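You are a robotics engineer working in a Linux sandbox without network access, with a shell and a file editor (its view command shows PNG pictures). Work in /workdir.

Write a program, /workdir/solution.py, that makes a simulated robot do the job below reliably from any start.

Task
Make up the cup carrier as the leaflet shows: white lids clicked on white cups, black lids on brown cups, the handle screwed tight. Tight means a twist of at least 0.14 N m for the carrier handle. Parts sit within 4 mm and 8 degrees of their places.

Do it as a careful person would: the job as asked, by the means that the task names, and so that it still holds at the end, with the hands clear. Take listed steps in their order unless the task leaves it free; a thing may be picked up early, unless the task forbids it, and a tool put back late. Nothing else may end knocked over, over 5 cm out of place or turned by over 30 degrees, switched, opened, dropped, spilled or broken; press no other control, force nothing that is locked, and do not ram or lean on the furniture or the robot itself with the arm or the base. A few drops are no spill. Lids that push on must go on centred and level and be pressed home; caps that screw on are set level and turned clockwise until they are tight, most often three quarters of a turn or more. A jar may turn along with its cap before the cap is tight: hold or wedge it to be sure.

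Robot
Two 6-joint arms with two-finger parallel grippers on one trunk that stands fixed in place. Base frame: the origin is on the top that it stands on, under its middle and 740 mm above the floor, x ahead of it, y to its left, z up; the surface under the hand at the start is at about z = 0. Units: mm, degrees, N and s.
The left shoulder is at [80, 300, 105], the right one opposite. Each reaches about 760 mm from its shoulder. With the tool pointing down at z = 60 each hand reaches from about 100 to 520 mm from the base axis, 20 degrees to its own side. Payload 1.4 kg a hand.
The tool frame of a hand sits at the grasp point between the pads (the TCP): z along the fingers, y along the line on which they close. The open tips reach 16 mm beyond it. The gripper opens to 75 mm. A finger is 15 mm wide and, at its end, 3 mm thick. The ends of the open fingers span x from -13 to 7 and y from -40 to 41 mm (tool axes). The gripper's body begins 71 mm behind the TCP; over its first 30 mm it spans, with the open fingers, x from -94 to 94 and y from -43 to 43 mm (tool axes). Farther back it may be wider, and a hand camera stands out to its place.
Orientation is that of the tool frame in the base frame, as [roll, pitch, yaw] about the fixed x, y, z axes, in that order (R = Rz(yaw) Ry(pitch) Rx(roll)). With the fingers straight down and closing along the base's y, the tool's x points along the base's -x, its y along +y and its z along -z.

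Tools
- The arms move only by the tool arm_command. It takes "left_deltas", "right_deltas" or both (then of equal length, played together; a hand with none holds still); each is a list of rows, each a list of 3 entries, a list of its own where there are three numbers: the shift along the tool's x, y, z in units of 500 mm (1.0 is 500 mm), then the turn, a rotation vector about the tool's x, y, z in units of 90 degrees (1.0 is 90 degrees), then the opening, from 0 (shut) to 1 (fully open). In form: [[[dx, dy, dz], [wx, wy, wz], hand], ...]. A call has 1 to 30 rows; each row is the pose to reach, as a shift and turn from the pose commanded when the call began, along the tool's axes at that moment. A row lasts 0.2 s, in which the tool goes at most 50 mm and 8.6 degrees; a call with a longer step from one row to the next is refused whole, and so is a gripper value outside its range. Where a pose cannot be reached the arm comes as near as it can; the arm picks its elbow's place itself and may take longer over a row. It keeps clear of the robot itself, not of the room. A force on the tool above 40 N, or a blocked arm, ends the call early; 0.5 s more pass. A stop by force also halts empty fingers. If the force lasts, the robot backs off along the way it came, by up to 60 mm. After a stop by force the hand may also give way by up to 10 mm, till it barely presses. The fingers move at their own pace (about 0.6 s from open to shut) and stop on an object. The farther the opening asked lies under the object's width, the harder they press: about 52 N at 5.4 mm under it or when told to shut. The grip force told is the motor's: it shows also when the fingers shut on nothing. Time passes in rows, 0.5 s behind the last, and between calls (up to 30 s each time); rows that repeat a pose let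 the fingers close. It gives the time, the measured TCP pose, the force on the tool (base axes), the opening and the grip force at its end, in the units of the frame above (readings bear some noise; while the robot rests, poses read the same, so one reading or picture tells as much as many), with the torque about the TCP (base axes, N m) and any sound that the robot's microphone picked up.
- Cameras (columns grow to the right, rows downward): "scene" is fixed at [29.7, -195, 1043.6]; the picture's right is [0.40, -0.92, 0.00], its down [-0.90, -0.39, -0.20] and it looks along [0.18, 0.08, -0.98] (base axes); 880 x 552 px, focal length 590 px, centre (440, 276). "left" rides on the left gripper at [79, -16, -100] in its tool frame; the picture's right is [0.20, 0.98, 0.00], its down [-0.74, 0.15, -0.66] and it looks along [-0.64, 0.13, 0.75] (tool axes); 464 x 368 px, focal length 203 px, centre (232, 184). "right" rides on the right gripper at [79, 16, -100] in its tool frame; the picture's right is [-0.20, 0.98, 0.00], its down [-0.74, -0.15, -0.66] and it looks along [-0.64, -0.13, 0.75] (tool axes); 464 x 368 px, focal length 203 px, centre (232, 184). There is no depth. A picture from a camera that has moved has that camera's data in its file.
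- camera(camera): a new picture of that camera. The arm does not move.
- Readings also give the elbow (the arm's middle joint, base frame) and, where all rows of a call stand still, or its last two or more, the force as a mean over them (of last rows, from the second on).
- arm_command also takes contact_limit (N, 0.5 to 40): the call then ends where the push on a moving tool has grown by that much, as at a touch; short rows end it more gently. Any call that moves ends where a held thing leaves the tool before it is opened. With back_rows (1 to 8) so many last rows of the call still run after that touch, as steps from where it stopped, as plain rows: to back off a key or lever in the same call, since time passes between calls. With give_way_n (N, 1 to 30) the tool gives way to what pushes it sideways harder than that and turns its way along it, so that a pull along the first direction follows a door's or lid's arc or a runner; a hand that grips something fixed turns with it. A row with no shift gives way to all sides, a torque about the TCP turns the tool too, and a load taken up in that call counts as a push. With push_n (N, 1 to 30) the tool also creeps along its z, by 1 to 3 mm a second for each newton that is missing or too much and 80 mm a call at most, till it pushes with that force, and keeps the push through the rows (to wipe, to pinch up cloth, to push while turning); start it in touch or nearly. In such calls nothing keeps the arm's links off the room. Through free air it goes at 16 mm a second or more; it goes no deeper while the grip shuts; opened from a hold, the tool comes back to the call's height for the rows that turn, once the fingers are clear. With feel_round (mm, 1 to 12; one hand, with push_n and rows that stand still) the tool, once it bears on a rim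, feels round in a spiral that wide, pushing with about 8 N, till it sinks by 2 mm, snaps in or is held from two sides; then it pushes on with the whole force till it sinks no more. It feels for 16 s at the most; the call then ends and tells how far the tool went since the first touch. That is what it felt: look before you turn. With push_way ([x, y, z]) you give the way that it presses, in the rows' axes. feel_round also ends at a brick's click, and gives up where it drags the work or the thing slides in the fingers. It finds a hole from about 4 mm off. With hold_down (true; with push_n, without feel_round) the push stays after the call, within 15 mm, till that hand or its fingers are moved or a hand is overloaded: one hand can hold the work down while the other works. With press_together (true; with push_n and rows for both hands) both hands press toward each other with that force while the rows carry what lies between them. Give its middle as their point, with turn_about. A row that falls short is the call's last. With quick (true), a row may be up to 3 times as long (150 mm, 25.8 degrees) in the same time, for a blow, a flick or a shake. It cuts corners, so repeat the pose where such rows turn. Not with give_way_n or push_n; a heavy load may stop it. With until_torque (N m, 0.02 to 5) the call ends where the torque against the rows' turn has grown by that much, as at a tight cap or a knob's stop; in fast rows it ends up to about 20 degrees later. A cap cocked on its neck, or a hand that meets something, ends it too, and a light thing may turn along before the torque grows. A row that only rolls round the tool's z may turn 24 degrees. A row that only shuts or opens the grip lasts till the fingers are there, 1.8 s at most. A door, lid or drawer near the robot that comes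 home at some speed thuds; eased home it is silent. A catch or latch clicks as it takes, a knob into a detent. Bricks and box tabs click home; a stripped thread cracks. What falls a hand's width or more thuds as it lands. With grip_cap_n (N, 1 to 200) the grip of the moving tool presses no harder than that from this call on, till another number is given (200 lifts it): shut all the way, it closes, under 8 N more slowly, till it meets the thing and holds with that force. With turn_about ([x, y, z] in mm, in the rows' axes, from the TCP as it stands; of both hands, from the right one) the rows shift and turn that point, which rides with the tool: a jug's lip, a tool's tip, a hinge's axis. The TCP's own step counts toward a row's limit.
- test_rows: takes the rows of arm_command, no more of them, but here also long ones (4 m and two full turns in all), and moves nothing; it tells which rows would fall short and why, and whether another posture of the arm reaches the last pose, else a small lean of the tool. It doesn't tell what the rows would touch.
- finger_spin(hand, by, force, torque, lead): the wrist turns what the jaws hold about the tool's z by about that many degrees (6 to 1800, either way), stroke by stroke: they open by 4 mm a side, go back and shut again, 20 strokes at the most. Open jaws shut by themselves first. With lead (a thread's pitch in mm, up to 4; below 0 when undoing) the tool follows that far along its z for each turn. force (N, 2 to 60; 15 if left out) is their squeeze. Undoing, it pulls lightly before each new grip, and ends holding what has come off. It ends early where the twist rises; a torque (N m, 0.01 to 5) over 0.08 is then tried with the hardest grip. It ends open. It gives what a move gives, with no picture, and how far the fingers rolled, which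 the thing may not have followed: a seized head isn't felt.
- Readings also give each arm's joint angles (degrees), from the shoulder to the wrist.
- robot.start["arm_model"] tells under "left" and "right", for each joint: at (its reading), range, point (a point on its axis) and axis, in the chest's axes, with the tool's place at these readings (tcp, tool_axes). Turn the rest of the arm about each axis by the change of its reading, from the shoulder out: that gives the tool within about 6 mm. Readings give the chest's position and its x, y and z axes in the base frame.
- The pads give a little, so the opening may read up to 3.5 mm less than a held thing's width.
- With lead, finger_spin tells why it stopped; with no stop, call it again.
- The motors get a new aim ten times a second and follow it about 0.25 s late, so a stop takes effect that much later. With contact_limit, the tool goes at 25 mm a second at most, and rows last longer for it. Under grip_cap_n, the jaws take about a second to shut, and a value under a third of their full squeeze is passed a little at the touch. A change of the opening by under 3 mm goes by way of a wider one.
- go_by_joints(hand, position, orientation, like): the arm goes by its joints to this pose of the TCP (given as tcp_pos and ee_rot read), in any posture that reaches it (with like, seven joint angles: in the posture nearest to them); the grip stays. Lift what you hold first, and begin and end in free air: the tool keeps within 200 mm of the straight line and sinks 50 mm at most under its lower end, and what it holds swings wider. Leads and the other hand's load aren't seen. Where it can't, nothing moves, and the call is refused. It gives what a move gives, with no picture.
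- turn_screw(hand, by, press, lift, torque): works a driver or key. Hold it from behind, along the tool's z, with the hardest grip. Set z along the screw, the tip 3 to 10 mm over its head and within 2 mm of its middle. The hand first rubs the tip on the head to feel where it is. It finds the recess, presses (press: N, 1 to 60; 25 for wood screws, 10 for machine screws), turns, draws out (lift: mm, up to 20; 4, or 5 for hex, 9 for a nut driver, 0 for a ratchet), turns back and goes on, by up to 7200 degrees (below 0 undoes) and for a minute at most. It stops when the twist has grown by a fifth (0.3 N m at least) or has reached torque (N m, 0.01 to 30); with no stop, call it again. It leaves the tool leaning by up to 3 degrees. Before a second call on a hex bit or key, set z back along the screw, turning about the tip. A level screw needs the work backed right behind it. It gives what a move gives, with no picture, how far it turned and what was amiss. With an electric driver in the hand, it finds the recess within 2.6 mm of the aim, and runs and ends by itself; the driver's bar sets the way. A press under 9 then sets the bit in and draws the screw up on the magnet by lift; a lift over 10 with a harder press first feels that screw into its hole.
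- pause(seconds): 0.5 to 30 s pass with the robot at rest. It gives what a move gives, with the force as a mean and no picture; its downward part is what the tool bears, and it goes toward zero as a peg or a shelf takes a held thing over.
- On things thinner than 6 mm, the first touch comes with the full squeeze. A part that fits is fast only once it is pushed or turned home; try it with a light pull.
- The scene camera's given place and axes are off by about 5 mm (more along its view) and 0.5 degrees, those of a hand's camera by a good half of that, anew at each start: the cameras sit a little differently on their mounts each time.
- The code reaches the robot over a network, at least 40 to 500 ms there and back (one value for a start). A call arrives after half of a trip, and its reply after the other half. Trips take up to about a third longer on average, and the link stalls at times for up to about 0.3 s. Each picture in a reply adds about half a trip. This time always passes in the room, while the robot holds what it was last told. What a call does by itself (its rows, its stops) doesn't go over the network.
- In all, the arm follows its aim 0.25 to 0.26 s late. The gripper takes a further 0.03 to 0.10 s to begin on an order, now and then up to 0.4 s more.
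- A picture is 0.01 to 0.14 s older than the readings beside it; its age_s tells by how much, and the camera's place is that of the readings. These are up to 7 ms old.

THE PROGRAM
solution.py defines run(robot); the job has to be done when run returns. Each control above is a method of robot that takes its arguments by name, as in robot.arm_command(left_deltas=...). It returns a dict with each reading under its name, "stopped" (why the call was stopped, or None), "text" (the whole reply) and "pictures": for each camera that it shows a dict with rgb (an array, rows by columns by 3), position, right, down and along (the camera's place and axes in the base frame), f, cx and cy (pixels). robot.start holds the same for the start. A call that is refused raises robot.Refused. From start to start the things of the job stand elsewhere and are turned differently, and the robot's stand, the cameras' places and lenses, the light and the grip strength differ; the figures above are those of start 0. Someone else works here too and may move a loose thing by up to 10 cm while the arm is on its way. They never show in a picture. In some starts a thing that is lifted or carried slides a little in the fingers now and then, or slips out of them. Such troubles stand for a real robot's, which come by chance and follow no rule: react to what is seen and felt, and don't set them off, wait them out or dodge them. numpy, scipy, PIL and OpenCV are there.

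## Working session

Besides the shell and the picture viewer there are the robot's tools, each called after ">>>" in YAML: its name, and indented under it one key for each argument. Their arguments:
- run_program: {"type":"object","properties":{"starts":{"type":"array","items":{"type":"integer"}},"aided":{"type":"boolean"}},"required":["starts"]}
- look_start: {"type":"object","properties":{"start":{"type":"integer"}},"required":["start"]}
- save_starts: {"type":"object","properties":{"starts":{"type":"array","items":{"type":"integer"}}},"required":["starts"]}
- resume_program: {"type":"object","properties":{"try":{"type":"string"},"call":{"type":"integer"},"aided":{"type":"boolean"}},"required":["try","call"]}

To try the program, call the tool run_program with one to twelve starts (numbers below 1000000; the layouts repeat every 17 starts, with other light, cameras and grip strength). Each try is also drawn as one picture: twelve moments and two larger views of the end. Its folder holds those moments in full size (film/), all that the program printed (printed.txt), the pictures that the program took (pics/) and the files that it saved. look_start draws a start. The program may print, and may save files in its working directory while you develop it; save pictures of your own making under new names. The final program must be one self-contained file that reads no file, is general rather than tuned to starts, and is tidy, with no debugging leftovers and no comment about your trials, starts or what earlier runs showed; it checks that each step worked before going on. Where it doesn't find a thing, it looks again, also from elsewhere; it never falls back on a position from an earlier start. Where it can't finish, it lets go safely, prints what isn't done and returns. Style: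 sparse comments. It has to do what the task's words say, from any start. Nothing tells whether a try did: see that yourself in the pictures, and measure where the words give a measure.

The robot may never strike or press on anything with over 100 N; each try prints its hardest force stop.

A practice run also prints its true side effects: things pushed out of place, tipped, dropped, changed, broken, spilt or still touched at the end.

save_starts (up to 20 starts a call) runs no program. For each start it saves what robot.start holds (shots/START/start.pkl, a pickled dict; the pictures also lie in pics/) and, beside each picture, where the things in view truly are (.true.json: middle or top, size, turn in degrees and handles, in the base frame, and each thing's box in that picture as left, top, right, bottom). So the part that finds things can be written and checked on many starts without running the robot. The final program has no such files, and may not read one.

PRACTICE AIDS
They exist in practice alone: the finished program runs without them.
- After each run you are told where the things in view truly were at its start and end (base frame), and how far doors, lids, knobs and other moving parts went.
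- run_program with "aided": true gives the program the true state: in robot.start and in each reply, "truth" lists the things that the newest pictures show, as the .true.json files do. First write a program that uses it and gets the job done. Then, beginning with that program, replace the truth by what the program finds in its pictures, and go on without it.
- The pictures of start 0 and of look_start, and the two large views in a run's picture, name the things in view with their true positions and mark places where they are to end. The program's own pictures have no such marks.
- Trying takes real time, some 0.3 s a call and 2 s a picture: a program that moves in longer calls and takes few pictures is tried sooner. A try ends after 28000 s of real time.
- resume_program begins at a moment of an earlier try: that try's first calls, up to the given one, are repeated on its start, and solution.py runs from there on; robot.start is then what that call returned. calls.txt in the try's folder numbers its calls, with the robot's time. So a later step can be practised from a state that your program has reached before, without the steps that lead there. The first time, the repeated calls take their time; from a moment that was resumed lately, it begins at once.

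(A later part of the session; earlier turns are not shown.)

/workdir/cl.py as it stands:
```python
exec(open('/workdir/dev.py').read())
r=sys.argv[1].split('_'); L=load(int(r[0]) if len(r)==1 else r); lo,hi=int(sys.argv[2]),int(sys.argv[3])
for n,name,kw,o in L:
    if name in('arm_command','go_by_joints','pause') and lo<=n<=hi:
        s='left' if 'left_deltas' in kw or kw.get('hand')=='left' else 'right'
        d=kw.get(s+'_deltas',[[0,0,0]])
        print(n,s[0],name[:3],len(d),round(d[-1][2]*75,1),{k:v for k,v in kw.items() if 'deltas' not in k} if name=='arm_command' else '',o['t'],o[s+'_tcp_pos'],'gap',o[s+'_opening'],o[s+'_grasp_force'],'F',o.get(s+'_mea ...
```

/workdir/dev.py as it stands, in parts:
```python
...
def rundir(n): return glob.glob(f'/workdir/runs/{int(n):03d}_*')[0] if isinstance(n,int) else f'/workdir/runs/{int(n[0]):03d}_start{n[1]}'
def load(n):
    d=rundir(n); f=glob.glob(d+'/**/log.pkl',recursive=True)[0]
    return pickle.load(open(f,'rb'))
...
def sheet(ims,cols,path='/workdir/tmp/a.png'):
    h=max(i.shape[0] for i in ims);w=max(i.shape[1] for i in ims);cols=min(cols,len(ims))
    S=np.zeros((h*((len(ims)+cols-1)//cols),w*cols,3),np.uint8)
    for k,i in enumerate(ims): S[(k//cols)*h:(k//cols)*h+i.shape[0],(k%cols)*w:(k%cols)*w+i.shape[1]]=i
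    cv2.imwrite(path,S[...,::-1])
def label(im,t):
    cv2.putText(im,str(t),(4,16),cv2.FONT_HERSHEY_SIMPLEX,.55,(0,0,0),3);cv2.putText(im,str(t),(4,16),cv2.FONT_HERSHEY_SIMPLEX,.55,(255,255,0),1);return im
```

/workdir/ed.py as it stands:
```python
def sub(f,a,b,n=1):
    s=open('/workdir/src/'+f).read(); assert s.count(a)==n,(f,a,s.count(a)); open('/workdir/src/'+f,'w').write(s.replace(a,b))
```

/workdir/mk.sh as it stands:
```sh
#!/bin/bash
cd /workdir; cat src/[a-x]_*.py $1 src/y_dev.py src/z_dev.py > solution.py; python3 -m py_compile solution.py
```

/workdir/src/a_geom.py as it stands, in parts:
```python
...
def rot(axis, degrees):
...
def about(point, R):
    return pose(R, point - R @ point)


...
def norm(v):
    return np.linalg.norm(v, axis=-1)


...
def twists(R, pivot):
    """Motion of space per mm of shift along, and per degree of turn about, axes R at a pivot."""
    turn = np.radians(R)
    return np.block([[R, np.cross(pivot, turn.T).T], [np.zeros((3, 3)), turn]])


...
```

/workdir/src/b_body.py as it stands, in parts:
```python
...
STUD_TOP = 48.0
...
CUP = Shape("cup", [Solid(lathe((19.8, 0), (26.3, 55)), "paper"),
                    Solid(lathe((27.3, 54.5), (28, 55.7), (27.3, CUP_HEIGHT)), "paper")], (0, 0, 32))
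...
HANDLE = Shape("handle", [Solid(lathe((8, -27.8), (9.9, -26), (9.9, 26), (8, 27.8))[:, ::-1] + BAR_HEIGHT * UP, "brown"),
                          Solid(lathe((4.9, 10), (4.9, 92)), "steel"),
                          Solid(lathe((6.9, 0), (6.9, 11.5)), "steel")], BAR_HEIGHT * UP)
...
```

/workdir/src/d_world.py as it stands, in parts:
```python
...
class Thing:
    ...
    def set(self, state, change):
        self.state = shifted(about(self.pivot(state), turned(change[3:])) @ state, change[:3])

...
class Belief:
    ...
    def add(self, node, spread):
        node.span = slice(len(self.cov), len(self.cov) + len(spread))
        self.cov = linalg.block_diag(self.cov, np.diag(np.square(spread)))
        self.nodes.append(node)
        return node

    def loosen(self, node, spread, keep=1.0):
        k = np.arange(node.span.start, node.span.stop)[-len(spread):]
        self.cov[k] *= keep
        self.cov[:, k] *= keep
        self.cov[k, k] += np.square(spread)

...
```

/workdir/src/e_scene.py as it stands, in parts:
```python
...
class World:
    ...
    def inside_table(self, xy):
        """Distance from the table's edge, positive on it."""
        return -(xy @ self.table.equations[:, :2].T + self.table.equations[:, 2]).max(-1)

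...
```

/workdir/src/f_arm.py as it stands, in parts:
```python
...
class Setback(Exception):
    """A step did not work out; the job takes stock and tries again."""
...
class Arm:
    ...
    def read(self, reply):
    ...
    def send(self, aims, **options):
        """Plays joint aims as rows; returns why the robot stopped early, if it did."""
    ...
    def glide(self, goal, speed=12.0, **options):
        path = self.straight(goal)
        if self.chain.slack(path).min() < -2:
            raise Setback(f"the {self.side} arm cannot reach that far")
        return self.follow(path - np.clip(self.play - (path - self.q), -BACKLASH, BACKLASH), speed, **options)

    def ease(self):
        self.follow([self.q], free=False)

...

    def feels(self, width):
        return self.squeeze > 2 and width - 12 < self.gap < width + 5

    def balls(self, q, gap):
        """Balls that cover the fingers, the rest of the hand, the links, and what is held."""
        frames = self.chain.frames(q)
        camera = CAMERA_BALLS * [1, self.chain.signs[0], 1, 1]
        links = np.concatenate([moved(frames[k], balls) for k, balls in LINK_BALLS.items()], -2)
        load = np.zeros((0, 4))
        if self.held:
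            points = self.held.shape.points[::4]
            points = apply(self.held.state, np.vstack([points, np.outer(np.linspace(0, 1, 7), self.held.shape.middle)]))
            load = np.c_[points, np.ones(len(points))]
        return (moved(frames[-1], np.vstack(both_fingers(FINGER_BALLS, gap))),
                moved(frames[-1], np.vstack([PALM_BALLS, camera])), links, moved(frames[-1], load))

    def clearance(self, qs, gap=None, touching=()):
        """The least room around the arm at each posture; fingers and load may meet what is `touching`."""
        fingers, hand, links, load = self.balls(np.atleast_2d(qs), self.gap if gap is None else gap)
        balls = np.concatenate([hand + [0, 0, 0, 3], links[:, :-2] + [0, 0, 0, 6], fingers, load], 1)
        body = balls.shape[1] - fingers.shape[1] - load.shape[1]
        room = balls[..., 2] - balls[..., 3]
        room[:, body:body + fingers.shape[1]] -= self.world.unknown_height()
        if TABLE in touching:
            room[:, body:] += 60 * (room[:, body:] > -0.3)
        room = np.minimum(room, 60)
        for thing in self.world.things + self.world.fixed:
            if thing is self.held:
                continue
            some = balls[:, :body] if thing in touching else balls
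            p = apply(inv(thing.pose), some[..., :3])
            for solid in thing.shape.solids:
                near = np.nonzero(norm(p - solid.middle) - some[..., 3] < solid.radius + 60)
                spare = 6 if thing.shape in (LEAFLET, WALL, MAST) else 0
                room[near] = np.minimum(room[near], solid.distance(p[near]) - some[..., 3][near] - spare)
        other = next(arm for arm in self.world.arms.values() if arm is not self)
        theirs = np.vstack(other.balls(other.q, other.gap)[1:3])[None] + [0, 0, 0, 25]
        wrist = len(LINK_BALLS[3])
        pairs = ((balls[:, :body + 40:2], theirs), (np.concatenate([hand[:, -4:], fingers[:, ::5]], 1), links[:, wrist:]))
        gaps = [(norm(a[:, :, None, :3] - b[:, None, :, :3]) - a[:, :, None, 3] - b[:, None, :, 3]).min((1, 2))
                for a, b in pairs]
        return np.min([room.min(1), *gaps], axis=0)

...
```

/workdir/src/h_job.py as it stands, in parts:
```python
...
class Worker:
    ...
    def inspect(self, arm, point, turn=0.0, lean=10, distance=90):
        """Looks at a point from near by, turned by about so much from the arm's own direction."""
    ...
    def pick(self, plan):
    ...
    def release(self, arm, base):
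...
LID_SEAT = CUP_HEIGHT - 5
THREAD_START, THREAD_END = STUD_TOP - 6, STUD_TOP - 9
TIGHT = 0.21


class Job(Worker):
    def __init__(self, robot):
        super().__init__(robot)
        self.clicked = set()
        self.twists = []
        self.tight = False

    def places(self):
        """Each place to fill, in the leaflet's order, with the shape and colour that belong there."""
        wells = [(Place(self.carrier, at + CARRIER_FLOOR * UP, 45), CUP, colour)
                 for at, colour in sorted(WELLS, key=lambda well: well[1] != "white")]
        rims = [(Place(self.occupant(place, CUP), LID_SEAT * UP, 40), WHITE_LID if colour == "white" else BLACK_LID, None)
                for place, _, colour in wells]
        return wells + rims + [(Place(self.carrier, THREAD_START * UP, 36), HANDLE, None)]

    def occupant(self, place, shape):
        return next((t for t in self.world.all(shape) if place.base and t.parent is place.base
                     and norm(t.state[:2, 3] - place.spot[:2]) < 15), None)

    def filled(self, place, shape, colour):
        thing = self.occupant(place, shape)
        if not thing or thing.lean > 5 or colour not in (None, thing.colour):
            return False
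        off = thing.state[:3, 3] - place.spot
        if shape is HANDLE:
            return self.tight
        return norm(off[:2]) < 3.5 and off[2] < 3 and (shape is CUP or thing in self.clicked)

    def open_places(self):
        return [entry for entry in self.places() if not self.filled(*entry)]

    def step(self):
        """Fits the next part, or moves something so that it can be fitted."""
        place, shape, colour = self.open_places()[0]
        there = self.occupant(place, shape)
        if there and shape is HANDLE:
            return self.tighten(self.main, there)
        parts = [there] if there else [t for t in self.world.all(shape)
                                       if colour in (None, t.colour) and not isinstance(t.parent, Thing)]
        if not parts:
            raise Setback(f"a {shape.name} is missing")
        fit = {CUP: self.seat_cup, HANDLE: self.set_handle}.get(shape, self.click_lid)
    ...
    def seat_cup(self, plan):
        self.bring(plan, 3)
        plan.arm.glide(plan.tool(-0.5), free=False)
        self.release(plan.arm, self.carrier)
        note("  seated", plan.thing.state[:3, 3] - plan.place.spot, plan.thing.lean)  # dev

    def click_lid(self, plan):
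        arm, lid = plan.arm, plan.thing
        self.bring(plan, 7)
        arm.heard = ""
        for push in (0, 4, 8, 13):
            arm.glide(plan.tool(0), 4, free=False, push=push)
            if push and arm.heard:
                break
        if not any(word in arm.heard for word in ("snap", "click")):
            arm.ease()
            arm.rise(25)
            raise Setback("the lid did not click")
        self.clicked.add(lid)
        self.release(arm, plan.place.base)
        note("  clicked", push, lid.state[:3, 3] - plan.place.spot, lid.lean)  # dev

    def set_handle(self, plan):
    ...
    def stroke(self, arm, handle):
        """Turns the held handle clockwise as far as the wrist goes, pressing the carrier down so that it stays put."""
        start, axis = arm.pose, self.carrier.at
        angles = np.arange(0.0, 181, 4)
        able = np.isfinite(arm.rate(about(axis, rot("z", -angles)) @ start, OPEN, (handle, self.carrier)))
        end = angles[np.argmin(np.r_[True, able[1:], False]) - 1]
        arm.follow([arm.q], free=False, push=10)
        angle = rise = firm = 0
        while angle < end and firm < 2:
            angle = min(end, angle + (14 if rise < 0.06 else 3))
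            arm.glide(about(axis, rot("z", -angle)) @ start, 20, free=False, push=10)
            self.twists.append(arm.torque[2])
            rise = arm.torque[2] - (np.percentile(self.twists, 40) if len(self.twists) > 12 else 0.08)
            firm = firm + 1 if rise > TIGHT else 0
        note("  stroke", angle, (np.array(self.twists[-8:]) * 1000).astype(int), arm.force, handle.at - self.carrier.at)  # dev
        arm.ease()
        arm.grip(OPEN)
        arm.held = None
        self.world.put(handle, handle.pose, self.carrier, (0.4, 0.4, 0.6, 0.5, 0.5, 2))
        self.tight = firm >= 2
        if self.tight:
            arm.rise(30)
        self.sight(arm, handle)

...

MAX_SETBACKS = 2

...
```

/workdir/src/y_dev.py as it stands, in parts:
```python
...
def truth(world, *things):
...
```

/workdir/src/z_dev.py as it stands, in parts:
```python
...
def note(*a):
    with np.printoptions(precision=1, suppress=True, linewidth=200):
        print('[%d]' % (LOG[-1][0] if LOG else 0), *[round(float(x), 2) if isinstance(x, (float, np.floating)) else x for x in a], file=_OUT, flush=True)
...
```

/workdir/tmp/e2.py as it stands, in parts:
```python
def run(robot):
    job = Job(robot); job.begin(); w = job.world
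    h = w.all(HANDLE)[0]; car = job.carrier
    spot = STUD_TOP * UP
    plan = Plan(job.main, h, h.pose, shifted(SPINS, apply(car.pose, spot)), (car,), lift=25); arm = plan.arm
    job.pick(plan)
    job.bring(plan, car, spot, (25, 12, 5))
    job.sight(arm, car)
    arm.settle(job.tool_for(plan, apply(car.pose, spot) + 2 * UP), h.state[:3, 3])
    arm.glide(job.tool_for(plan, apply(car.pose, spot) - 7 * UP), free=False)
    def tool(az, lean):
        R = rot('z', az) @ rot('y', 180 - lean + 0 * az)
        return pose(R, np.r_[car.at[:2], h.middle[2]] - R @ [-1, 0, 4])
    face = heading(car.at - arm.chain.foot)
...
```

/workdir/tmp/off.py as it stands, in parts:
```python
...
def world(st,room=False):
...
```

```bash
cd /workdir; python3 - <<'E'
from ed import sub
sub('h_job.py','''THREAD_START, THREAD_END = STUD_TOP - 6, STUD_TOP - 9
TIGHT = 0.21
''','''THREAD_START = STUD_TOP - 6
TIGHT = 0.22
''')
sub('h_job.py','''        self.clicked = set()
        self.twists = []
        self.tight = False
''','''        self.fitted = set()
        self.twists = []
''')
sub('h_job.py','''    def filled(self, place, shape, colour):
        thing = self.occupant(place, shape)
        if not thing or thing.lean > 5 or colour not in (None, thing.colour):
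            return False
        off = thing.state[:3, 3] - place.spot
        if shape is HANDLE:
            return self.tight
        return norm(off[:2]) < 3.5 and off[2] < 3 and (shape is CUP or thing in self.clicked)

    def open_places(self):
        return [entry for entry in self.places() if not self.filled(*entry)]
''','''    def open_places(self):
        return [entry for entry in self.places() if self.occupant(*entry[:2]) not in self.fitted]

    def confirm(self, plan, within):
        """Counts a part as fitted if it is seen level and so near its place."""
        thing = plan.thing
        for turn in (0, 50, -50):
            if thing.verdict == "seen" and thing.lean < 1.6 * within and norm(thing.at - plan.place.at) < within:
                note("  fitted", thing.at - plan.place.at, thing.lean); truth(self.world, thing)  # dev
                return self.fitted.add(thing)
            self.inspect(plan.arm, thing.middle, turn)
        raise Setback(f"the {thing.shape.name} does not sit right")
''')
sub('h_job.py','''        note("  seated", plan.thing.state[:3, 3] - plan.place.spot, plan.thing.lean)  # dev
''','''        self.confirm(plan, 3.3)
''')
sub('h_job.py','''        if not any(word in arm.heard for word in ("snap", "click")):
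            arm.ease()
            arm.rise(25)
            raise Setback("the lid did not click")
        self.clicked.add(lid)
        self.release(arm, plan.place.base)
        note("  clicked", push, lid.state[:3, 3] - plan.place.spot, lid.lean)  # dev
''','''        self.release(arm, plan.place.base)
        self.confirm(plan, 3.5 if "snap" in arm.heard or "click" in arm.heard else 1.2)
''')
sub('h_job.py','''        arm, lid = plan.arm, plan.thing
''','''        arm = plan.arm
''')
sub('h_job.py','''        angle = rise = firm = 0
        while angle < end and firm < 2:
            angle = min(end, angle + (14 if rise < 0.06 else 3))
            arm.glide(about(axis, rot("z", -angle)) @ start, 20, free=False, push=10)
            self.twists.append(arm.torque[2])
            rise = arm.torque[2] - (np.percentile(self.twists, 40) if len(self.twists) > 12 else 0.08)
            firm = firm + 1 if rise > TIGHT else 0
''','''        angle = twist = 0
        while angle < end and twist < TIGHT:
            angle = min(end, angle + (14 if twist < 0.06 else 3))
            arm.glide(about(axis, rot("z", -angle)) @ start, 20, free=False, push=10 if twist < 0.06 else 16)
            self.twists.append(arm.torque[2])
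            idle = np.percentile(self.twists, 40) if len(self.twists) > 12 else 0.08
            twist = arm.twist(1 if arm.torque[2] - idle < 0.06 else 4) - idle
''')
sub('h_job.py','''        self.tight = firm >= 2
        if self.tight:
            arm.rise(30)
''','''        self.world.belief.loosen(self.carrier, (1, 1, 0, 0, 0, 3))
        if twist >= TIGHT:
            self.fitted.add(handle)
            arm.rise(30)
''')
sub('h_job.py','''note("  stroke", angle, (np''','''note("  stroke", angle, twist, (np''')
sub('f_arm.py','''    def feels(self, width):''','''    def twist(self, count):
        """The torque about the vertical, as the mean of so many readings."""
        readings = [self.torque[2]]
        while len(readings) < count:
            self.send([self.aim])
            readings.append(self.torque[2])
        return np.mean(readings)

    def feels(self, width):''')
sub('f_arm.py','''        room = np.minimum(room, 60)
''','''        if self.held:
            room[:, -1] = np.minimum(room[:, -1], self.world.inside_table(load[:, -1, :2]) / 3)
        room = np.minimum(room, 60)
''')
sub('h_job.py','MAX_SETBACKS = 2','MAX_SETBACKS = 6')
E
./mk.sh
```

```text
(no output)
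```

>>> run_program:
  starts: [1,2,3,6,7,11]
  aided: true

```text
start 1: the program ran to its end; ended at 860 s after 483 calls; force stops 0; side effects: none; picture: runs/015_start1/film.png
truly, at the start (base frame, mm): cup carrier middle [320.0, -214.0, 24.0], turned -44.0 degrees; tasting cup middle [208.0, -118.0, 29.0], turned 101.0 degrees; tasting cup middle [132.0, 70.0, 29.0], turned -86.0 degrees; tasting cup middle [292.0, -34.0, 29.0], turned -131.0 degrees; tasting cup middle [206.0, 16.0, 29.0], turned 20.0 degrees; sip lid middle [491.0, -235.0, 9.0], turned 138.0 degrees; sip lid middle [260.0, -377.0, 9.0], turned -177.0 degrees; sip lid middle [477.0, -427.0, 9.0], turned 94.0 degrees; sip lid middle [643.0, -290.0, 9.0], turned -108.0 degrees; carrier handle middle [579.0, -452.0, 55.0], turned 54.0 degrees; peg block middle [556.0, -504.0, 13.0], turned -66.0 degrees; leaflet middle [464.0, 41.0, 133.0], turned -45.0 degrees
truly, at the end (base frame, mm): cup carrier middle [324.0, -214.0, 24.0], turned -46.0 degrees; tasting cup middle [267.0, -212.0, 35.0], turned 8.0 degrees; tasting cup middle [326.0, -157.0, 35.0], turned 166.0 degrees; tasting cup middle [382.0, -215.0, 35.0], turned -162.0 degrees; tasting cup middle [323.0, -272.0, 35.0], turned -43.0 degrees; sip lid middle [382.0, -215.0, 67.0], turned 171.0 degrees; sip lid middle [326.0, -157.0, 67.0], turned -143.0 degrees; sip lid middle [267.0, -212.0, 67.0], turned 111.0 degrees; sip lid middle [323.0, -272.0, 67.0], turned -109.0 degrees; carrier handle middle [324.0, -214.0, 94.0], turned 118.0 degrees; leaflet middle [464.0, 41.0, 133.0], turned -45.0 degrees; peg block middle [556.0, -504.0, 13.0], turned -66.0 degrees
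Not done: []
cpu 35

start 2: the program ran to its end; ended at 1012 s after 567 calls; force stops 0; side effects: none; picture: runs/015_start2/film.png
truly, at the start (base frame, mm): cup carrier middle [251.0, -155.0, 24.0], turned -116.0 degrees; tasting cup middle [81.0, -80.0, 29.0], turned -150.0 degrees; tasting cup middle [353.0, 46.0, 29.0], turned 31.0 degrees; tasting cup middle [50.0, 104.0, 29.0], turned 134.0 degrees; tasting cup middle [144.0, -23.0, 29.0], turned -28.0 degrees; sip lid middle [519.0, -158.0, 9.0], turned 4.0 degrees; sip lid middle [287.0, -347.0, 9.0], turned -49.0 degrees; sip lid middle [450.0, -444.0, 9.0], turned -123.0 degrees; sip lid middle [669.0, -137.0, 9.0], turned 114.0 degrees; carrier handle middle [477.0, -205.0, 55.0], turned -116.0 degrees; peg block middle [583.0, -392.0, 13.0], turned -45.0 degrees; leaflet middle [513.0, 111.0, 133.0], turned -42.0 degrees
truly, at the end (base frame, mm): cup carrier middle [249.0, -154.0, 24.0], turned -117.0 degrees; tasting cup middle [268.0, -208.0, 35.0], turned 96.0 degrees; tasting cup middle [305.0, -136.0, 35.0], turned -6.0 degrees; tasting cup middle [232.0, -98.0, 35.0], turned 61.0 degrees; sip lid middle [268.0, -208.0, 67.0], turned 11.0 degrees; sip lid middle [305.0, -136.0, 67.0], turned -15.0 degrees; sip lid middle [232.0, -98.0, 67.0], turned -82.0 degrees; sip lid middle [195.0, -172.0, 67.0], turned 85.0 degrees; carrier handle middle [249.0, -154.0, 94.0], turned -121.0 degrees; leaflet middle [513.0, 111.0, 133.0], turned -42.0 degrees; peg block middle [583.0, -392.0, 13.0], turned -45.0 degrees
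Looking again: a lid is not where it was
Looking again: a handle is not where it was
Not done: []
cpu 51

start 3: the program ran to its end; ended at 1284 s after 664 calls; force stops 0; side effects: none; picture: runs/015_start3/film.png
truly, at the start (base frame, mm): cup carrier middle [472.0, -232.0, 24.0], turned -39.0 degrees; tasting cup middle [376.0, -112.0, 29.0], turned -37.0 degrees; tasting cup middle [274.0, -96.0, 29.0], turned 94.0 degrees; tasting cup middle [281.0, 49.0, 29.0], turned 6.0 degrees; tasting cup middle [125.0, -26.0, 29.0], turned 159.0 degrees; sip lid middle [249.0, -429.0, 9.0], turned 146.0 degrees; sip lid middle [680.0, -574.0, 9.0], turned -43.0 degrees; sip lid middle [599.0, -370.0, 9.0], turned 100.0 degrees; sip lid middle [266.0, -285.0, 9.0], turned 107.0 degrees; carrier handle middle [641.0, -339.0, 55.0], turned -145.0 degrees; leaflet middle [562.0, 16.0, 133.0], turned -43.0 degrees
truly, at the end (base frame, mm): cup carrier middle [478.0, -234.0, 24.0], turned -50.0 degrees; tasting cup middle [535.0, -238.0, 35.0], turned -32.0 degrees; tasting cup middle [483.0, -176.0, 35.0], turned 40.0 degrees; tasting cup middle [421.0, -230.0, 35.0], turned -42.0 degrees; tasting cup middle [473.0, -293.0, 35.0], turned 116.0 degrees; sip lid middle [421.0, -230.0, 67.0], turned -169.0 degrees; sip lid middle [473.0, -293.0, 67.0], turned -52.0 degrees; sip lid middle [535.0, -238.0, 67.0], turned 61.0 degrees; sip lid middle [483.0, -176.0, 67.0], turned 109.0 degrees; carrier handle middle [478.0, -234.0, 94.0], turned -161.0 degrees; leaflet middle [562.0, 16.0, 133.0], turned -43.0 degrees
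Looking again: a lid is not where it was
Looking again: a lid is not where it was
Not done: []
cpu 51

start 6: the program ran to its end; ended at 1017 s after 459 calls; force stops 0; side effects: none; picture: runs/015_start6/film.png
truly, at the start (base frame, mm): cup carrier middle [283.0, -290.0, 24.0], turned 79.0 degrees; tasting cup middle [351.0, -100.0, 29.0], turned -27.0 degrees; tasting cup middle [235.0, -12.0, 29.0], turned -173.0 degrees; tasting cup middle [221.0, -126.0, 29.0], turned -40.0 degrees; tasting cup middle [127.0, 35.0, 29.0], turned 170.0 degrees; sip lid middle [436.0, -155.0, 9.0], turned 172.0 degrees; sip lid middle [491.0, -243.0, 9.0], turned 62.0 degrees; sip lid middle [548.0, -501.0, 9.0], turned 44.0 degrees; sip lid middle [443.0, -416.0, 9.0], turned 141.0 degrees; carrier handle middle [579.0, -567.0, 9.0], turned -9.0 degrees; peg block middle [619.0, -428.0, 13.0], turned -45.0 degrees; leaflet middle [539.0, 70.0, 133.0], turned -51.0 degrees
truly, at the end (base frame, mm): cup carrier middle [284.0, -290.0, 24.0], turned 79.0 degrees; tasting cup middle [317.0, -339.0, 35.0], turned -77.0 degrees; tasting cup middle [252.0, -242.0, 35.0], turned -121.0 degrees; tasting cup middle [235.0, -322.0, 35.0], turned 52.0 degrees; sip lid middle [252.0, -242.0, 67.0], turned -163.0 degrees; sip lid middle [235.0, -322.0, 67.0], turned 37.0 degrees; sip lid middle [317.0, -339.0, 67.0], turned 12.0 degrees; carrier handle middle [569.0, -586.0, 9.0], turned -4.0 degrees; peg block middle [619.0, -428.0, 13.0], turned -45.0 degrees; leaflet middle [539.0, 70.0, 133.0], turned -51.0 degrees
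Looking again: a handle is not where it was
Looking again: a handle is not where it was
Looking again: a handle is not where it was
Looking again: a handle is not where it was
Looking again: a handle is not where it was
Looking again: a handle is not where it was
Looking again: a handle is not where it was
Not done: ['handle']
cpu 123

start 7: the program ran to its end; ended at 551 s after 317 calls; force stops 0; side effects: none; picture: runs/015_start7/film.png
truly, at the start (base frame, mm): cup carrier middle [383.0, 150.0, 24.0], turned 86.0 degrees; tasting cup middle [152.0, 169.0, 29.0], turned 31.0 degrees; tasting cup middle [530.0, 250.0, 29.0], turned -40.0 degrees; tasting cup middle [695.0, 264.0, 29.0], turned -98.0 degrees; tasting cup middle [373.0, 399.0, 29.0], turned 163.0 degrees; sip lid middle [31.0, 136.0, 9.0], turned 133.0 degrees; sip lid middle [243.0, 34.0, 9.0], turned -170.0 degrees; sip lid middle [53.0, -130.0, 9.0], turned -177.0 degrees; sip lid middle [232.0, -104.0, 9.0], turned -54.0 degrees; carrier handle middle [142.0, -20.0, 55.0], turned 24.0 degrees; leaflet middle [535.0, -65.0, 133.0], turned -132.0 degrees; peg block middle [113.0, -50.0, 13.0], turned -119.0 degrees
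truly, at the end (base frame, mm): cup carrier middle [383.0, 150.0, 24.0], turned 86.0 degrees; tasting cup middle [345.0, 194.0, 35.0], turned 20.0 degrees; tasting cup middle [339.0, 113.0, 35.0], turned -76.0 degrees; tasting cup middle [420.0, 105.0, 35.0], turned -47.0 degrees; tasting cup middle [428.0, 188.0, 35.0], turned 121.0 degrees; sip lid middle [31.0, 136.0, 9.0], turned 133.0 degrees; sip lid middle [243.0, 34.0, 9.0], turned -170.0 degrees; sip lid middle [345.0, 194.0, 67.0], turned -113.0 degrees; sip lid middle [232.0, -104.0, 9.0], turned -54.0 degrees; carrier handle middle [142.0, -20.0, 55.0], turned 24.0 degrees; peg block middle [113.0, -50.0, 13.0], turned -119.0 degrees; leaflet middle [535.0, -65.0, 133.0], turned -132.0 degrees
Looking again: the left arm stopped: stopped in row 7 (left hand): the held thing left the tool; the commanded pose is now the measured one
Looking again: a cup is not where it was
Looking again: the left arm stopped: out of reach
Looking again: the left arm stopped: out of reach
Looking again: the left arm stopped: out of reach
Looking again: the left arm stopped: out of reach
Looking again: the left arm stopped: out of reach
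Not done: ['lid', 'lid', 'lid', 'handle']
cpu 35

start 11: the program ran to its end; ended at 730 s after 368 calls; force stops 0; side effects: none; picture: runs/015_start11/film.png
truly, at the start (base frame, mm): cup carrier middle [323.0, -219.0, 24.0], turned -44.0 degrees; tasting cup middle [148.0, -188.0, 29.0], turned -177.0 degrees; tasting cup middle [428.0, -123.0, 29.0], turned 133.0 degrees; tasting cup middle [183.0, -80.0, 29.0], turned -40.0 degrees; tasting cup middle [266.0, 72.0, 29.0], turned 61.0 degrees; sip lid middle [551.0, -251.0, 9.0], turned 55.0 degrees; sip lid middle [420.0, -345.0, 9.0], turned -7.0 degrees; sip lid middle [428.0, -464.0, 9.0], turned -175.0 degrees; sip lid middle [489.0, -313.0, 9.0], turned -47.0 degrees; carrier handle middle [412.0, -356.0, 22.0], turned 9.0 degrees; leaflet middle [586.0, -36.0, 133.0], turned -52.0 degrees
truly, at the end (base frame, mm): cup carrier middle [322.0, -209.0, 24.0], turned -43.0 degrees; tasting cup middle [381.0, -208.0, 35.0], turned -144.0 degrees; tasting cup middle [324.0, -267.0, 35.0], turned 133.0 degrees; tasting cup middle [265.0, -211.0, 35.0], turned -86.0 degrees; tasting cup middle [321.0, -151.0, 35.0], turned -1.0 degrees; sip lid middle [381.0, -208.0, 67.0], turned 43.0 degrees; sip lid middle [420.0, -345.0, 9.0], turned -7.0 degrees; sip lid middle [265.0, -211.0, 67.0], turned -106.0 degrees; sip lid middle [321.0, -151.0, 67.0], turned -56.0 degrees; carrier handle middle [412.0, -356.0, 22.0], turned 9.0 degrees
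Looking again: a cup is not where it was
Looking again: a cup is not where it was
Looking again: a cup is not where it was
Looking again: there is no way to take the lid
Looking again: there is no way to take the lid
Looking again: there is no way to take the lid
Looking again: there is no way to take the lid
Not done: ['lid', 'handle']
cpu 137
```

```bash
cd /workdir; cat > ov.py <<'E'
import sys
exec(open('/workdir/dev.py').read())
r=sys.argv[1].split('_'); d=rundir(int(r[0]) if len(r)==1 else r)
fs=sorted(glob.glob(d+'/ov*.jpg'));ns=[int(f[-8:-4]) for f in fs]
if len(sys.argv)==2: print(ns);sys.exit()
k=float(os.environ.get('K',.6));pick=[]
for a in sys.argv[2:]:
    if '-' in a: lo,hi=map(int,a.split('-'));pick+=[n for n in ns if lo<=n<=hi]
    else: pick.append(min(ns,key=lambda n:abs(n-int(a))))
ims=[]
for n in pick:
    im=cv2.imread(fs[ns.index(n)])[...,::-1]
    if im.shape[0]==736: im=im[:540][::-1,::-1]
    ims.append(label(cv2.resize(np.ascontiguousarray(im),None,fx=k,fy=k,interpolation=cv2.INTER_AREA),n))
sheet(ims,max(1,int(1700/(928*k))))
E
cat > nt.sh <<'E'
#!/bin/bash
# nt.sh RUN START [pattern]
f=$(printf "/workdir/runs/%03d_start%s/notes.txt" $1 $2); echo "== $1 $2"; grep -E "${3:-PICK|SETBACK|forget|DRAG|!! (stopped :|.*reach|heard : [^s])|stud|refused}" $f | cut -c1-${W:-170}
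E
chmod +x nt.sh; for s in 2 3 6 7 11; do ./nt.sh 15 $s; done
```

```text
== 15 2
[39] PICK right cup white [ 36.4 102.8  -0. ] 0.04 lean 10 -9.06
[84] PICK right cup white [ 68.8 -80.6   0. ] 0.11 lean 20 -9.85
[119] PICK right cup tan [340.2  46.   -0. ] 0.07 lean 20 -7.45
[154] PICK right cup tan [131.6 -24.3  -0.1] 0.07 lean 10 -9.15
[187] PICK right lid white [ 439.9 -444.7   -0.2] 0.17 lean 15 -7.19
[218] PICK right lid white [ 508.1 -158.    -0.2] 0.22 lean 10 -16.49
[247] PICK right lid black [ 275.3 -347.6   -0.1] 0.03 lean 10 -7.17
[251] SETBACK [('lid', 'gone', -1)]
[267]   forget lid [ 275.3 -347.6   -0.1]
[267] PICK right lid black [ 317.9 -428.5   -0. ] 0.01 lean 10 -6.38
[300] PICK right lid black [ 656.5 -136.5    0.1] 0.07 lean 45 -16.56
[334] PICK right handle brown [ 465.1 -205.3   -0. ] 0.04 lean 25 -8.42
[340] SETBACK [('handle', 'missed', 1)]
[360] PICK right handle brown [ 465.2 -205.3    0. ] 0.04 lean 25 -8.4
[393]   on stud [ 0.2 -0.   0.7] 0.07 [0.6 0.5 0.8]
== 15 3
[23] PICK right cup white [276.4  49.9   0. ] 0.01 lean 20 -5.28
[61] PICK right cup white [ 372.5 -110.7   -0. ] 0.07 lean 20 -6.87
[92] PICK right cup tan [269.7 -94.8  -0. ] 0.08 lean 20 -7.28
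[124] PICK right cup tan [120.5 -26.6  -0. ] 0.05 lean 10 -9.82
[157] PICK right lid white [ 246.8 -429.2    0. ] 0.03 lean 15 -6.69
[189] PICK right lid white [ 596.2 -367.5   -0. ] 0.46 lean 40 -14.45
[226] PICK right lid black [ 263.4 -284.     0. ] 0.01 lean 15 -8.09
[262] DRAG [ 679.  -572.    -0.1] [-100.7   44.2    0. ] 60 50
[275] SETBACK [('lid', 'gone', -1)]
[292]   forget lid [ 578.2 -527.7   -0.1]
[292] DRAG [ 678.4 -571.2   -0. ] [-100.7   44.2    0. ] 60 50
[306] SETBACK [('lid', 'gone', -1)]
[323] PICK right lid black [ 646.1 -553.7    0. ] 0.03 lean 45 -15.62
[361] PICK right handle brown [ 638.4 -336.7   -0.1] 0.13 lean 55 -10.7
[395]   on stud [1.2 0.6 3.6] 0.42 [-0.6 -0.6  1.6]
[403]   on stud [ 0.7  0.1 -0.3] 0.39 [0.  0.4 0.9]
== 15 6
[23] PICK right cup white [ 217.  -122.9    0.1] 0.04 lean 10 -5.54
[63] PICK right cup white [347.8 -96.4   0.2] 0.02 lean 10 -5.38
[94] PICK right cup tan [230.8  -8.6  -0.1] 0.04 lean 10 -7.12
[125] PICK right cup tan [123.5  38.1  -0.1] 0.11 lean 10 -9.03
[160] PICK right lid white [ 432.9 -151.6    0.1] 0.2 lean 10 -8.1
[189] PICK right lid white [ 544.8 -497.1    0.1] 0.18 lean 25 -9.38
[221] PICK right lid black [ 440.1 -412.2   -0.2] 0.07 lean 10 -7.52
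[248] PICK right lid black [ 488.3 -238.9   -0.1] 0.04 lean 10 -8.58
[275] DRAG [ 584.7 -509.5    4.4] [-94.1  57.    0. ] 50 25
[288] SETBACK [('handle', 'gone', -1)]
[305]   forget handle [ 490.5 -452.6    4.4]
[305] DRAG [ 581.1 -516.3   -1.2] [-93.5  57.9   0. ] 50 25
[317] SETBACK [('handle', 'gone', -1)]
[334]   forget handle [ 487.3 -458.4   -0.4]
[334] DRAG [ 577.4 -521.3    6.5] [-93.   58.8   0. ] 50 25
[346] SETBACK [('handle', 'gone', -1)]
[362]   forget handle [ 484.5 -462.3    7.1]
[362] DRAG [ 573.6 -526.7    5.9] [-92.5  59.6   0. ] 50 25
[374] SETBACK [('handle', 'gone', -1)]
[391]   forget handle [ 481.2 -467.2    6.7]
[391] DRAG [ 573.  -527.2    5.6] [-92.4  59.7   0. ] 50 25
[403] SETBACK [('handle', 'gone', -1)]
[419]   forget handle [ 480.6 -467.6    6.2]
[419] DRAG [ 572.6 -527.3    5.6] [-92.4  59.7   0. ] 50 25
[431] SETBACK [('handle', 'gone', -1)]
[447]   forget handle [ 480.  -467.7    6.3]
[447] DRAG [ 572.2 -527.8    5.7] [-92.3  59.8   0. ] 50 25
[459] SETBACK [('handle', 'gone', -1)]
== 15 7
[23] PICK left cup white [163.  168.6   0. ] 0.04 lean 10 -6.31
[57] PICK left cup white [706.8 266.   -0. ] 0.03 lean 55 -16.79
[71]   !! stopped : stopped in row 7 (left hand): the held thing left the tool; the commanded pose is now the measured one
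[71] SETBACK []
[72]   forget cup [700.9 266.9 101.1]
[91] PICK left cup white [700.  278.7  -0. ] 0.01 lean 55 -15.71
[120] PICK left cup tan [383.6 400.   -0.1] 0.08 lean 20 -7.93
[124] SETBACK [('cup', 'gone', -1)]
[140]   forget cup [383.6 400.   -0.1]
[140] PICK left cup tan [465.  363.3  -0. ] 0.01 lean 20 -8.1
[170] PICK left cup tan [541.3 250.8  -0.2] 0.08 lean 25 -8.1
[199] PICK left lid white [ 41.6 134.6   0. ] 0.02 lean 10 -10.37
[202]   !! left hand out of reach, approached as far as the arm can : row 3 (row 3: the arm would meet the robot's body; short by 7.0 mm and 2.0 degrees)
[202] SETBACK []
[220] PICK left lid white [  64.5 -131.9   -0.2] 0.02 lean 15 -9.91
[250] PICK left lid white [ 41.6 134.6   0. ] 0.03 lean 15 -10.45
[253]   !! left hand out of reach, approached as far as the arm can : row 3 (row 3: the arm would meet the robot's body; short by 5.0 mm and 1.0 degrees)
[253] SETBACK []
[271] PICK left lid white [ 41.5 134.6   0. ] 0.03 lean 15 -10.59
[274]   !! left hand out of reach, approached as far as the arm can : row 1 (row 1: the arm would meet the robot's body; short by 4.0 mm and 1.0 degrees)
[274] SETBACK []
[292] PICK left lid white [ 41.5 134.7   0. ] 0.04 lean 15 -10.69
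[295]   !! left hand out of reach, approached as far as the arm can : row 1 (row 1: the arm would meet the robot's body; short by 4.0 mm and 1.0 degrees)
[295] SETBACK []
[295] anchor refused it found no way there; nothing moved
[314] PICK left lid white [ 41.5 134.7   0. ] 0.05 lean 15 -10.38
[317]   !! left hand out of reach, approached as far as the arm can : row 1 (row 1: the arm would meet the robot's body; short by 4.0 mm and 1.0 degrees)
[317] SETBACK []
== 15 11
[23] PICK right cup white [184.9 -78.8   0. ] 0.03 lean 10 -5.17
[62] PICK right cup white [ 150.9 -186.8    0. ] 0.06 lean 10 -7.57
[91] PICK right cup tan [266.6  73.7  -0.1] 0.03 lean 20 -7.57
[95] SETBACK [('cup', 'gone', -1)]
[112]   forget cup [266.7  73.7  -0.1]
[112] PICK right cup tan [220.3   6.5  -0. ] 0.02 lean 20 -7.43
[138] PICK right cup tan [ 429.9 -120.2   -0. ] 0.16 lean 20 -7.88
[153] SETBACK [('cup', 'missed', 1)]
[169] PICK right cup tan [ 121.8 -114.5  164.9] 9.4 lean 20 -6.71
[184] SETBACK [('cup', 'missed', 1)]
[202] PICK right cup tan [ 327.7 -265.3    6.1] 1.85 lean 25 -11.79
[231] PICK right lid white [ 431.8 -461.8   -0.1] 0.4 lean 15 -7.85
[258] PICK right lid white [ 553.4 -247.3    0. ] 0.34 lean 25 -9.46
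[285] PICK right lid black [ 492.1 -310.    -0. ] 0.08 lean 15 -8.32
[317] SETBACK []
[334] SETBACK []
[351] SETBACK []
[368] SETBACK []
```

```bash
cd /workdir; K=.45 python3 ov.py 15_11 149-154 171-184 | head; python3 cl.py 15_11 145 184 | cut -c1-120; ./nt.sh 15 11 "found|in hand|fitted" | head -30
```

```text
145 r arm 4 75.0 {} 261.6 [428.7, -125.0, 53.9] gap 75.2 0.0 F [0.31, 0.18, 0.52] -0.01  
146 r arm 2 0.0 {'grip_cap_n': 7} 264.4 [429.1, -125.6, 51.6] gap 46.1 6.8 F [-0.55, -0.2, 0.63] -0.01  
147 r arm 2 0.0 {} 265.4 [428.9, -125.3, 51.5] gap 46.1 7.3 F [-0.49, -0.41, 1.7] 0.0  
148 r arm 9 0.0 {} 267.8 [429.9, -126.3, 99.2] gap 46.1 7.0 F [-0.14, 0.0, -1.07] 0.0  
150 r arm 6 0.0 {} 270.0 [423.1, -129.4, 141.3] gap 46.1 7.3 F [-0.16, -0.16, -1.0] 0.0  
151 r arm 13 0.0 {} 273.2 [316.3, -276.2, 132.0] gap 45.8 6.5 F [0.86, 0.17, 0.72] 0.03  
152 r arm 6 0.0 {} 275.0 [323.2, -276.7, 101.7] gap 45.8 6.0 F [0.17, 0.28, 0.75] 0.0  
155 r arm 8 0.0 {} 278.2 [323.1, -276.3, 140.8] gap 45.8 6.3 F [-1.37, -0.12, -1.09] 0.04  
156 r arm 15 0.0 {} 281.9 [212.4, -417.3, 210.7] gap 45.8 6.7 F [0.25, 0.2, -0.99] -0.04  
158 r arm 13 0.0 {} 285.5 [194.3, -444.1, 212.1] gap 45.8 6.7 F [-0.08, 0.2, -0.26] 0.04  
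160 r arm 20 0.0 {} 290.6 [213.1, -423.8, 213.0] gap 45.8 6.8 F [-0.01, -0.39, -0.02] 0.02  
162 r arm 13 0.0 {} 294.4 [255.3, -291.6, 209.7] gap 45.8 6.7 F [0.41, -0.48, 0.22] -0.02  
164 r arm 8 0.0 {} 297.1 [238.3, -222.2, 209.0] gap 45.8 6.4 F [-0.33, -1.01, -0.74] 0.03  
166 r arm 13 0.0 {} 300.8 [141.2, -123.2, 213.2] gap 45.8 6.1 F [0.17, -0.42, -0.86] -0.01  
168 r arm 20 0.0 {} 306.0 [117.7, -112.1, 211.1] gap 45.9 6.0 F [0.49, -0.11, -0.21] -0.04  
170 r arm 5 0.0 {} 308.3 [116.1, -122.4, 233.1] gap 45.9 5.6 F [0.58, 0.14, -0.88] 0.01  
171 r arm 22 0.0 {} 313.3 [323.9, -273.2, 126.6] gap 46.0 5.3 F [0.08, 0.55, 0.41] 0.0  
172 r arm 5 0.0 {} 314.9 [330.0, -274.6, 96.9] gap 46.0 5.3 F [-0.12, 0.13, 0.33] -0.01  
174 r arm 5 0.0 {} 317.1 [332.7, -273.4, 80.9] gap 46.0 5.1 F [0.43, -0.58, 0.63] 0.02  
176 r arm 6 0.0 {} 319.4 [332.3, -272.9, 55.5] gap 46.0 5.6 F [0.06, -0.22, 0.48] -0.03  
178 r arm 4 0.0 {} 321.3 [331.5, -273.5, 52.1] gap 46.0 5.5 F [1.2, -0.25, 1.31] 0.04  
179 r arm 4 0.0 {} 322.7 [331.8, -273.4, 51.0] gap 46.0 5.1 F [-0.28, -0.31, 3.45] 0.06  
180 r arm 4 0.0 {} 324.1 [331.8, -273.6, 51.3] gap 46.0 5.0 F [-0.39, -0.65, 1.29] 0.03  
181 r arm 2 52.0 {'grip_cap_n': 5} 325.4 [332.3, -273.6, 51.6] gap 51.9 0.4 F [-0.17, -0.04, 0.47] 0.0  
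182 r arm 2 68.0 {'grip_cap_n': 200} 326.6 [332.4, -274.6, 51.7] gap 67.6 0.7 F [-0.2, 0.11, 0.37] -0.01  
183 r arm 7 68.0 {} 328.6 [332.2, -275.0, 85.4] gap 67.6 0.1 F [-0.05, -0.08, -0.89] -0.02  
== 15 11
[23]   found [('cup', 0, 0.88), ('cup', 180, 0.44)] [ 150.7 -186.6   32. ]
[23]   found [('lid', 0, 0.82), ('lid', 180, 0.59)] [ 492.9 -308.     7. ]
[23]   found [('cup', 0, 0.86), ('lid', 0, 0.12)] [184.9 -78.3  32. ]
[23]   found [('cup', 0, 0.87), ('handle', 88, 0.25)] [261.1  75.7  32. ]
[23]   found [('lid', 0, 0.94), ('lid', 180, 0.7)] [ 550.5 -250.8    7. ]
[23]   found [('lid', 0, 0.95), ('lid', 180, 0.74)] [ 435.3 -462.7    7. ]
[23]   found [('block', 0, 0.85), ('cup', 82, 0.51)] [ 592.8 -461.7   10. ]
[23]   found [('lid', 0, 0.7), ('lid', 180, 0.62)] [ 421.5 -341.8    7. ]
[23]   found [('handle', 88, 0.58), ('handle', 0, 0.19)] [ 435.3 -307.3   10.4]
[23]   found [('cup', 0, 0.57), ('cup', 82, 0.39)] [ 427.1 -121.2   32. ]
[45]   in hand [ 0.8  0.1 -1.8] [-0.  -2.  -1.2] 46.1
[62]   fitted [-0.1 -0.2  0.1] 0.11
[74]   in hand [ 0.6 -0.1  0.1] [-0.4 -0.3 -0.1] 46.8
[91]   fitted [ 1.  -0.  -0.2] 0.04
[112]   found [('cup', 0, 0.86), ('cup', 82, 0.64)] [218.7   6.6  32. ]
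[123]   in hand [ 0.9 -0.2 -1.1] [-0.4 -0.8 -0. ] 48.2
[138]   fitted [-0.6 -0.4 -0.6] 0.24
[149]   in hand [-0.7 -0.4 -3. ] [-1.  -0.4  0.2] 46.1
[214]   in hand [-0.2  0.1 -1. ] [-1.  -0.2 -0.2] 47.5
[231]   fitted [-0.4 -0.6 -0.6] 0.44
[242]   in hand [ 0.2  0.  -0.4] [-0.1  0.2 -0. ] 59.9
[258]   fitted [-0.   0.1  0.7] 0.34
[269]   in hand [-0.4 -0.  -0.3] [-0.3  0.2  0.4] 59.4
[285]   fitted [-0.1 -0.1 -0.3] 0.3
[298]   in hand [ 0.3 -0.  -0.2] [ 0.  -0.2 -0.1] 60.2
[314]   fitted [ 0.3  0.5 -0.2] 0.2
```

View /workdir/tmp/a.png

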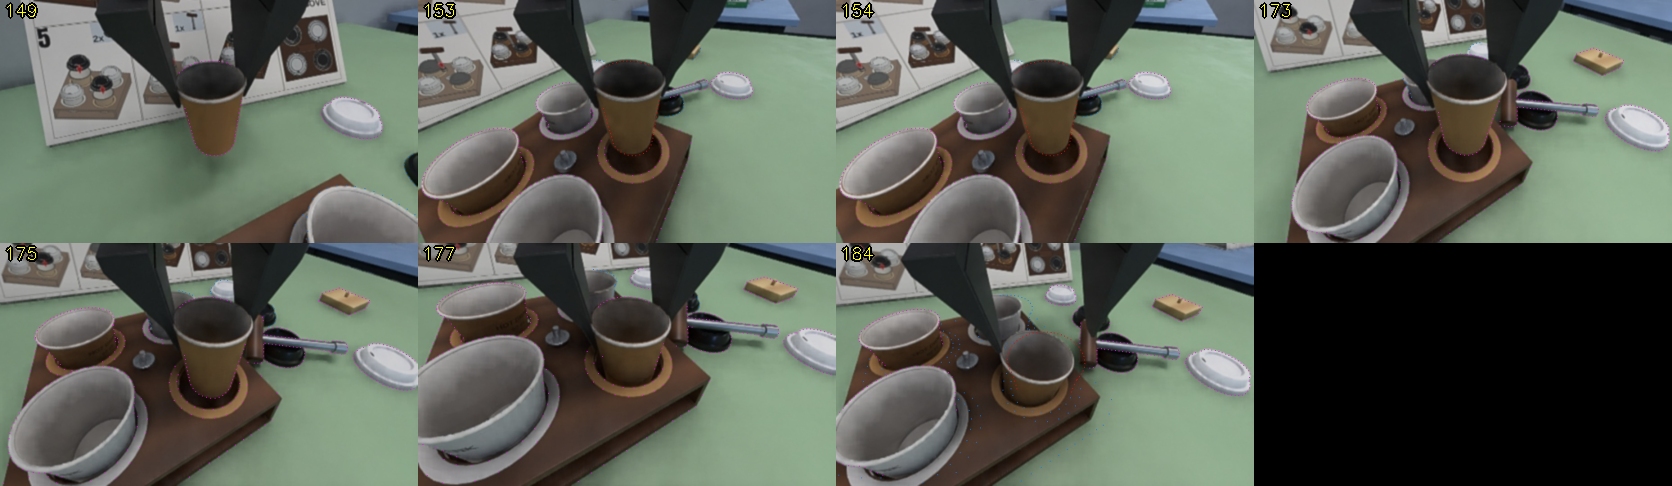

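```bash
cd /workdir; cat > tr.py <<'E'
exec(open('/workdir/dev.py').read())
r=sys.argv[1].split('_'); L=load(int(r[0]) if len(r)==1 else r); last=None
for n,name,kw,o in L:
    for t in o.get('truth') or []:
        if sys.argv[2] in t['name']:
            cur=(t['centre'],{k:v for k,v in t.items() if k not in('name','centre','size','box','boxes')})
            if cur!=last: print(n,*cur)
            last=cur
E
python3 tr.py 15_11 "cup carrier"; python3 tr.py 15_3 "cup carrier"; ./nt.sh 15 3 "stroke|stud"; K=.9 python3 ov.py 15_11 177 184
```

```text
0 [323.0, -219.0, 24.0] {'yaw': -44.0, 'tilt': 0, 'foot_top_z': [0.0, 48.0]}
181 [322.0, -217.0, 24.0] {'yaw': -44.0, 'tilt': 0, 'foot_top_z': [0.0, 48.0]}
182 [322.0, -209.0, 24.0] {'yaw': -43.0, 'tilt': 0, 'foot_top_z': [0.0, 48.0]}
0 [472.0, -232.0, 24.0] {'yaw': -39.0, 'tilt': 0, 'foot_top_z': [0.0, 48.0]}
394 [473.0, -232.0, 24.0] {'yaw': -39.0, 'tilt': 0, 'foot_top_z': [0.0, 48.0]}
396 [472.0, -232.0, 24.0] {'yaw': -39.0, 'tilt': 0, 'foot_top_z': [0.0, 48.0]}
402 [473.0, -232.0, 24.0] {'yaw': -39.0, 'tilt': 0, 'foot_top_z': [0.0, 49.0]}
404 [473.0, -232.0, 24.0] {'yaw': -39.0, 'tilt': 0, 'foot_top_z': [0.0, 48.0]}
424 [473.0, -233.0, 24.0] {'yaw': -39.0, 'tilt': 0, 'foot_top_z': [0.0, 48.0]}
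425 [474.0, -233.0, 24.0] {'yaw': -39.0, 'tilt': 0, 'foot_top_z': [0.0, 48.0]}
426 [473.0, -233.0, 24.0] {'yaw': -39.0, 'tilt': 0, 'foot_top_z': [0.0, 48.0]}
428 [474.0, -233.0, 24.0] {'yaw': -39.0, 'tilt': 0, 'foot_top_z': [0.0, 48.0]}
446 [474.0, -234.0, 24.0] {'yaw': -39.0, 'tilt': 0, 'foot_top_z': [0.0, 48.0]}
529 [475.0, -234.0, 24.0] {'yaw': -39.0, 'tilt': 0, 'foot_top_z': [0.0, 48.0]}
531 [475.0, -235.0, 24.0] {'yaw': -39.0, 'tilt': 0, 'foot_top_z': [0.0, 48.0]}
554 [475.0, -235.0, 24.0] {'yaw': -40.0, 'tilt': 0, 'foot_top_z': [0.0, 48.0]}
555 [476.0, -234.0, 24.0] {'yaw': -40.0, 'tilt': 0, 'foot_top_z': [0.0, 48.0]}
568 [476.0, -235.0, 24.0] {'yaw': -40.0, 'tilt': 0, 'foot_top_z': [0.0, 48.0]}
602 [477.0, -236.0, 24.0] {'yaw': -40.0, 'tilt': 0, 'foot_top_z': [0.0, 48.0]}
636 [477.0, -235.0, 24.0] {'yaw': -41.0, 'tilt': 0, 'foot_top_z': [0.0, 48.0]}
653 [477.0, -236.0, 24.0] {'yaw': -41.0, 'tilt': 0, 'foot_top_z': [0.0, 48.0]}
656 [478.0, -234.0, 24.0] {'yaw': -50.0, 'tilt': 0, 'foot_top_z': [0.0, 48.0]}
== 15 3
[395]   on stud [1.2 0.6 3.6] 0.42 [-0.6 -0.6  1.6]
[403]   on stud [ 0.7  0.1 -0.3] 0.39 [0.  0.4 0.9]
[411]   stroke 96.0 -0.08 [60 80 40 60 50 40  0] [-1.2 -1.2  7.7] [-3.1  2.5 38.1]
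[433]   stroke 88.0 -0.01 [  0 -20  20  10   0  40  20  10] [0.3 0.4 9.9] [ 0.3  1.9 39.5]
[455]   stroke 88.0 0.01 [10 70 40 60 40 30 50 50] [-0.  -0.5  8.8] [ 0.2  1.1 38.9]
[473]   stroke 92.0 0.01 [ 50  30 -10   0  50  30  50  40] [-1.2 -0.1  8.8] [-0.8  1.  38.4]
[495]   stroke 88.0 0.05 [40 20 30 70 50 30 40 80] [-1.  -0.7  9.5] [-0.   0.9 38.7]
[516]   stroke 92.0 0.02 [ 80  60  40  30  40 -10  40  50] [-4.2 -0.6  5.8] [-0.8  2.8 38.4]
[538]   stroke 88.0 0.02 [50 30 60 40 50 30 10 50] [-1.7 -1.1  8.2] [ 0.9  1.5 37.7]
[554]   stroke 92.0 -0.01 [ 50  30  30  20  20  10 -10  20] [-4.2 -0.9  6. ] [ 0.1  0.3 38.1]
[571]   stroke 92.0 0.03 [ 20  60  70  60  50 -10  20  60] [-2.4 -0.4  7.8] [-1.   2.3 37.4]
[589]   stroke 88.0 -0.02 [ 60  30  30  30   0 -40  40  10] [-1.2  0.   7.7] [ 0.1  1.7 37.1]
[611]   stroke 88.0 0.01 [10 70 40 40 60 30 20 40] [ 0.3 -0.7  8.1] [ 0.6  0.2 37.2]
[643]   stroke 88.0 0.19 [ 20  40  40   0 110 240 240 200] [-1.5 -0.2 11. ] [-1.3  1.6 36.4]
[659]   stroke 14 0.29 [ 40  40   0 110 240 240 200 320] [ 1.7 -0.4  9.2] [-0.2 -0.1 36.9]
```

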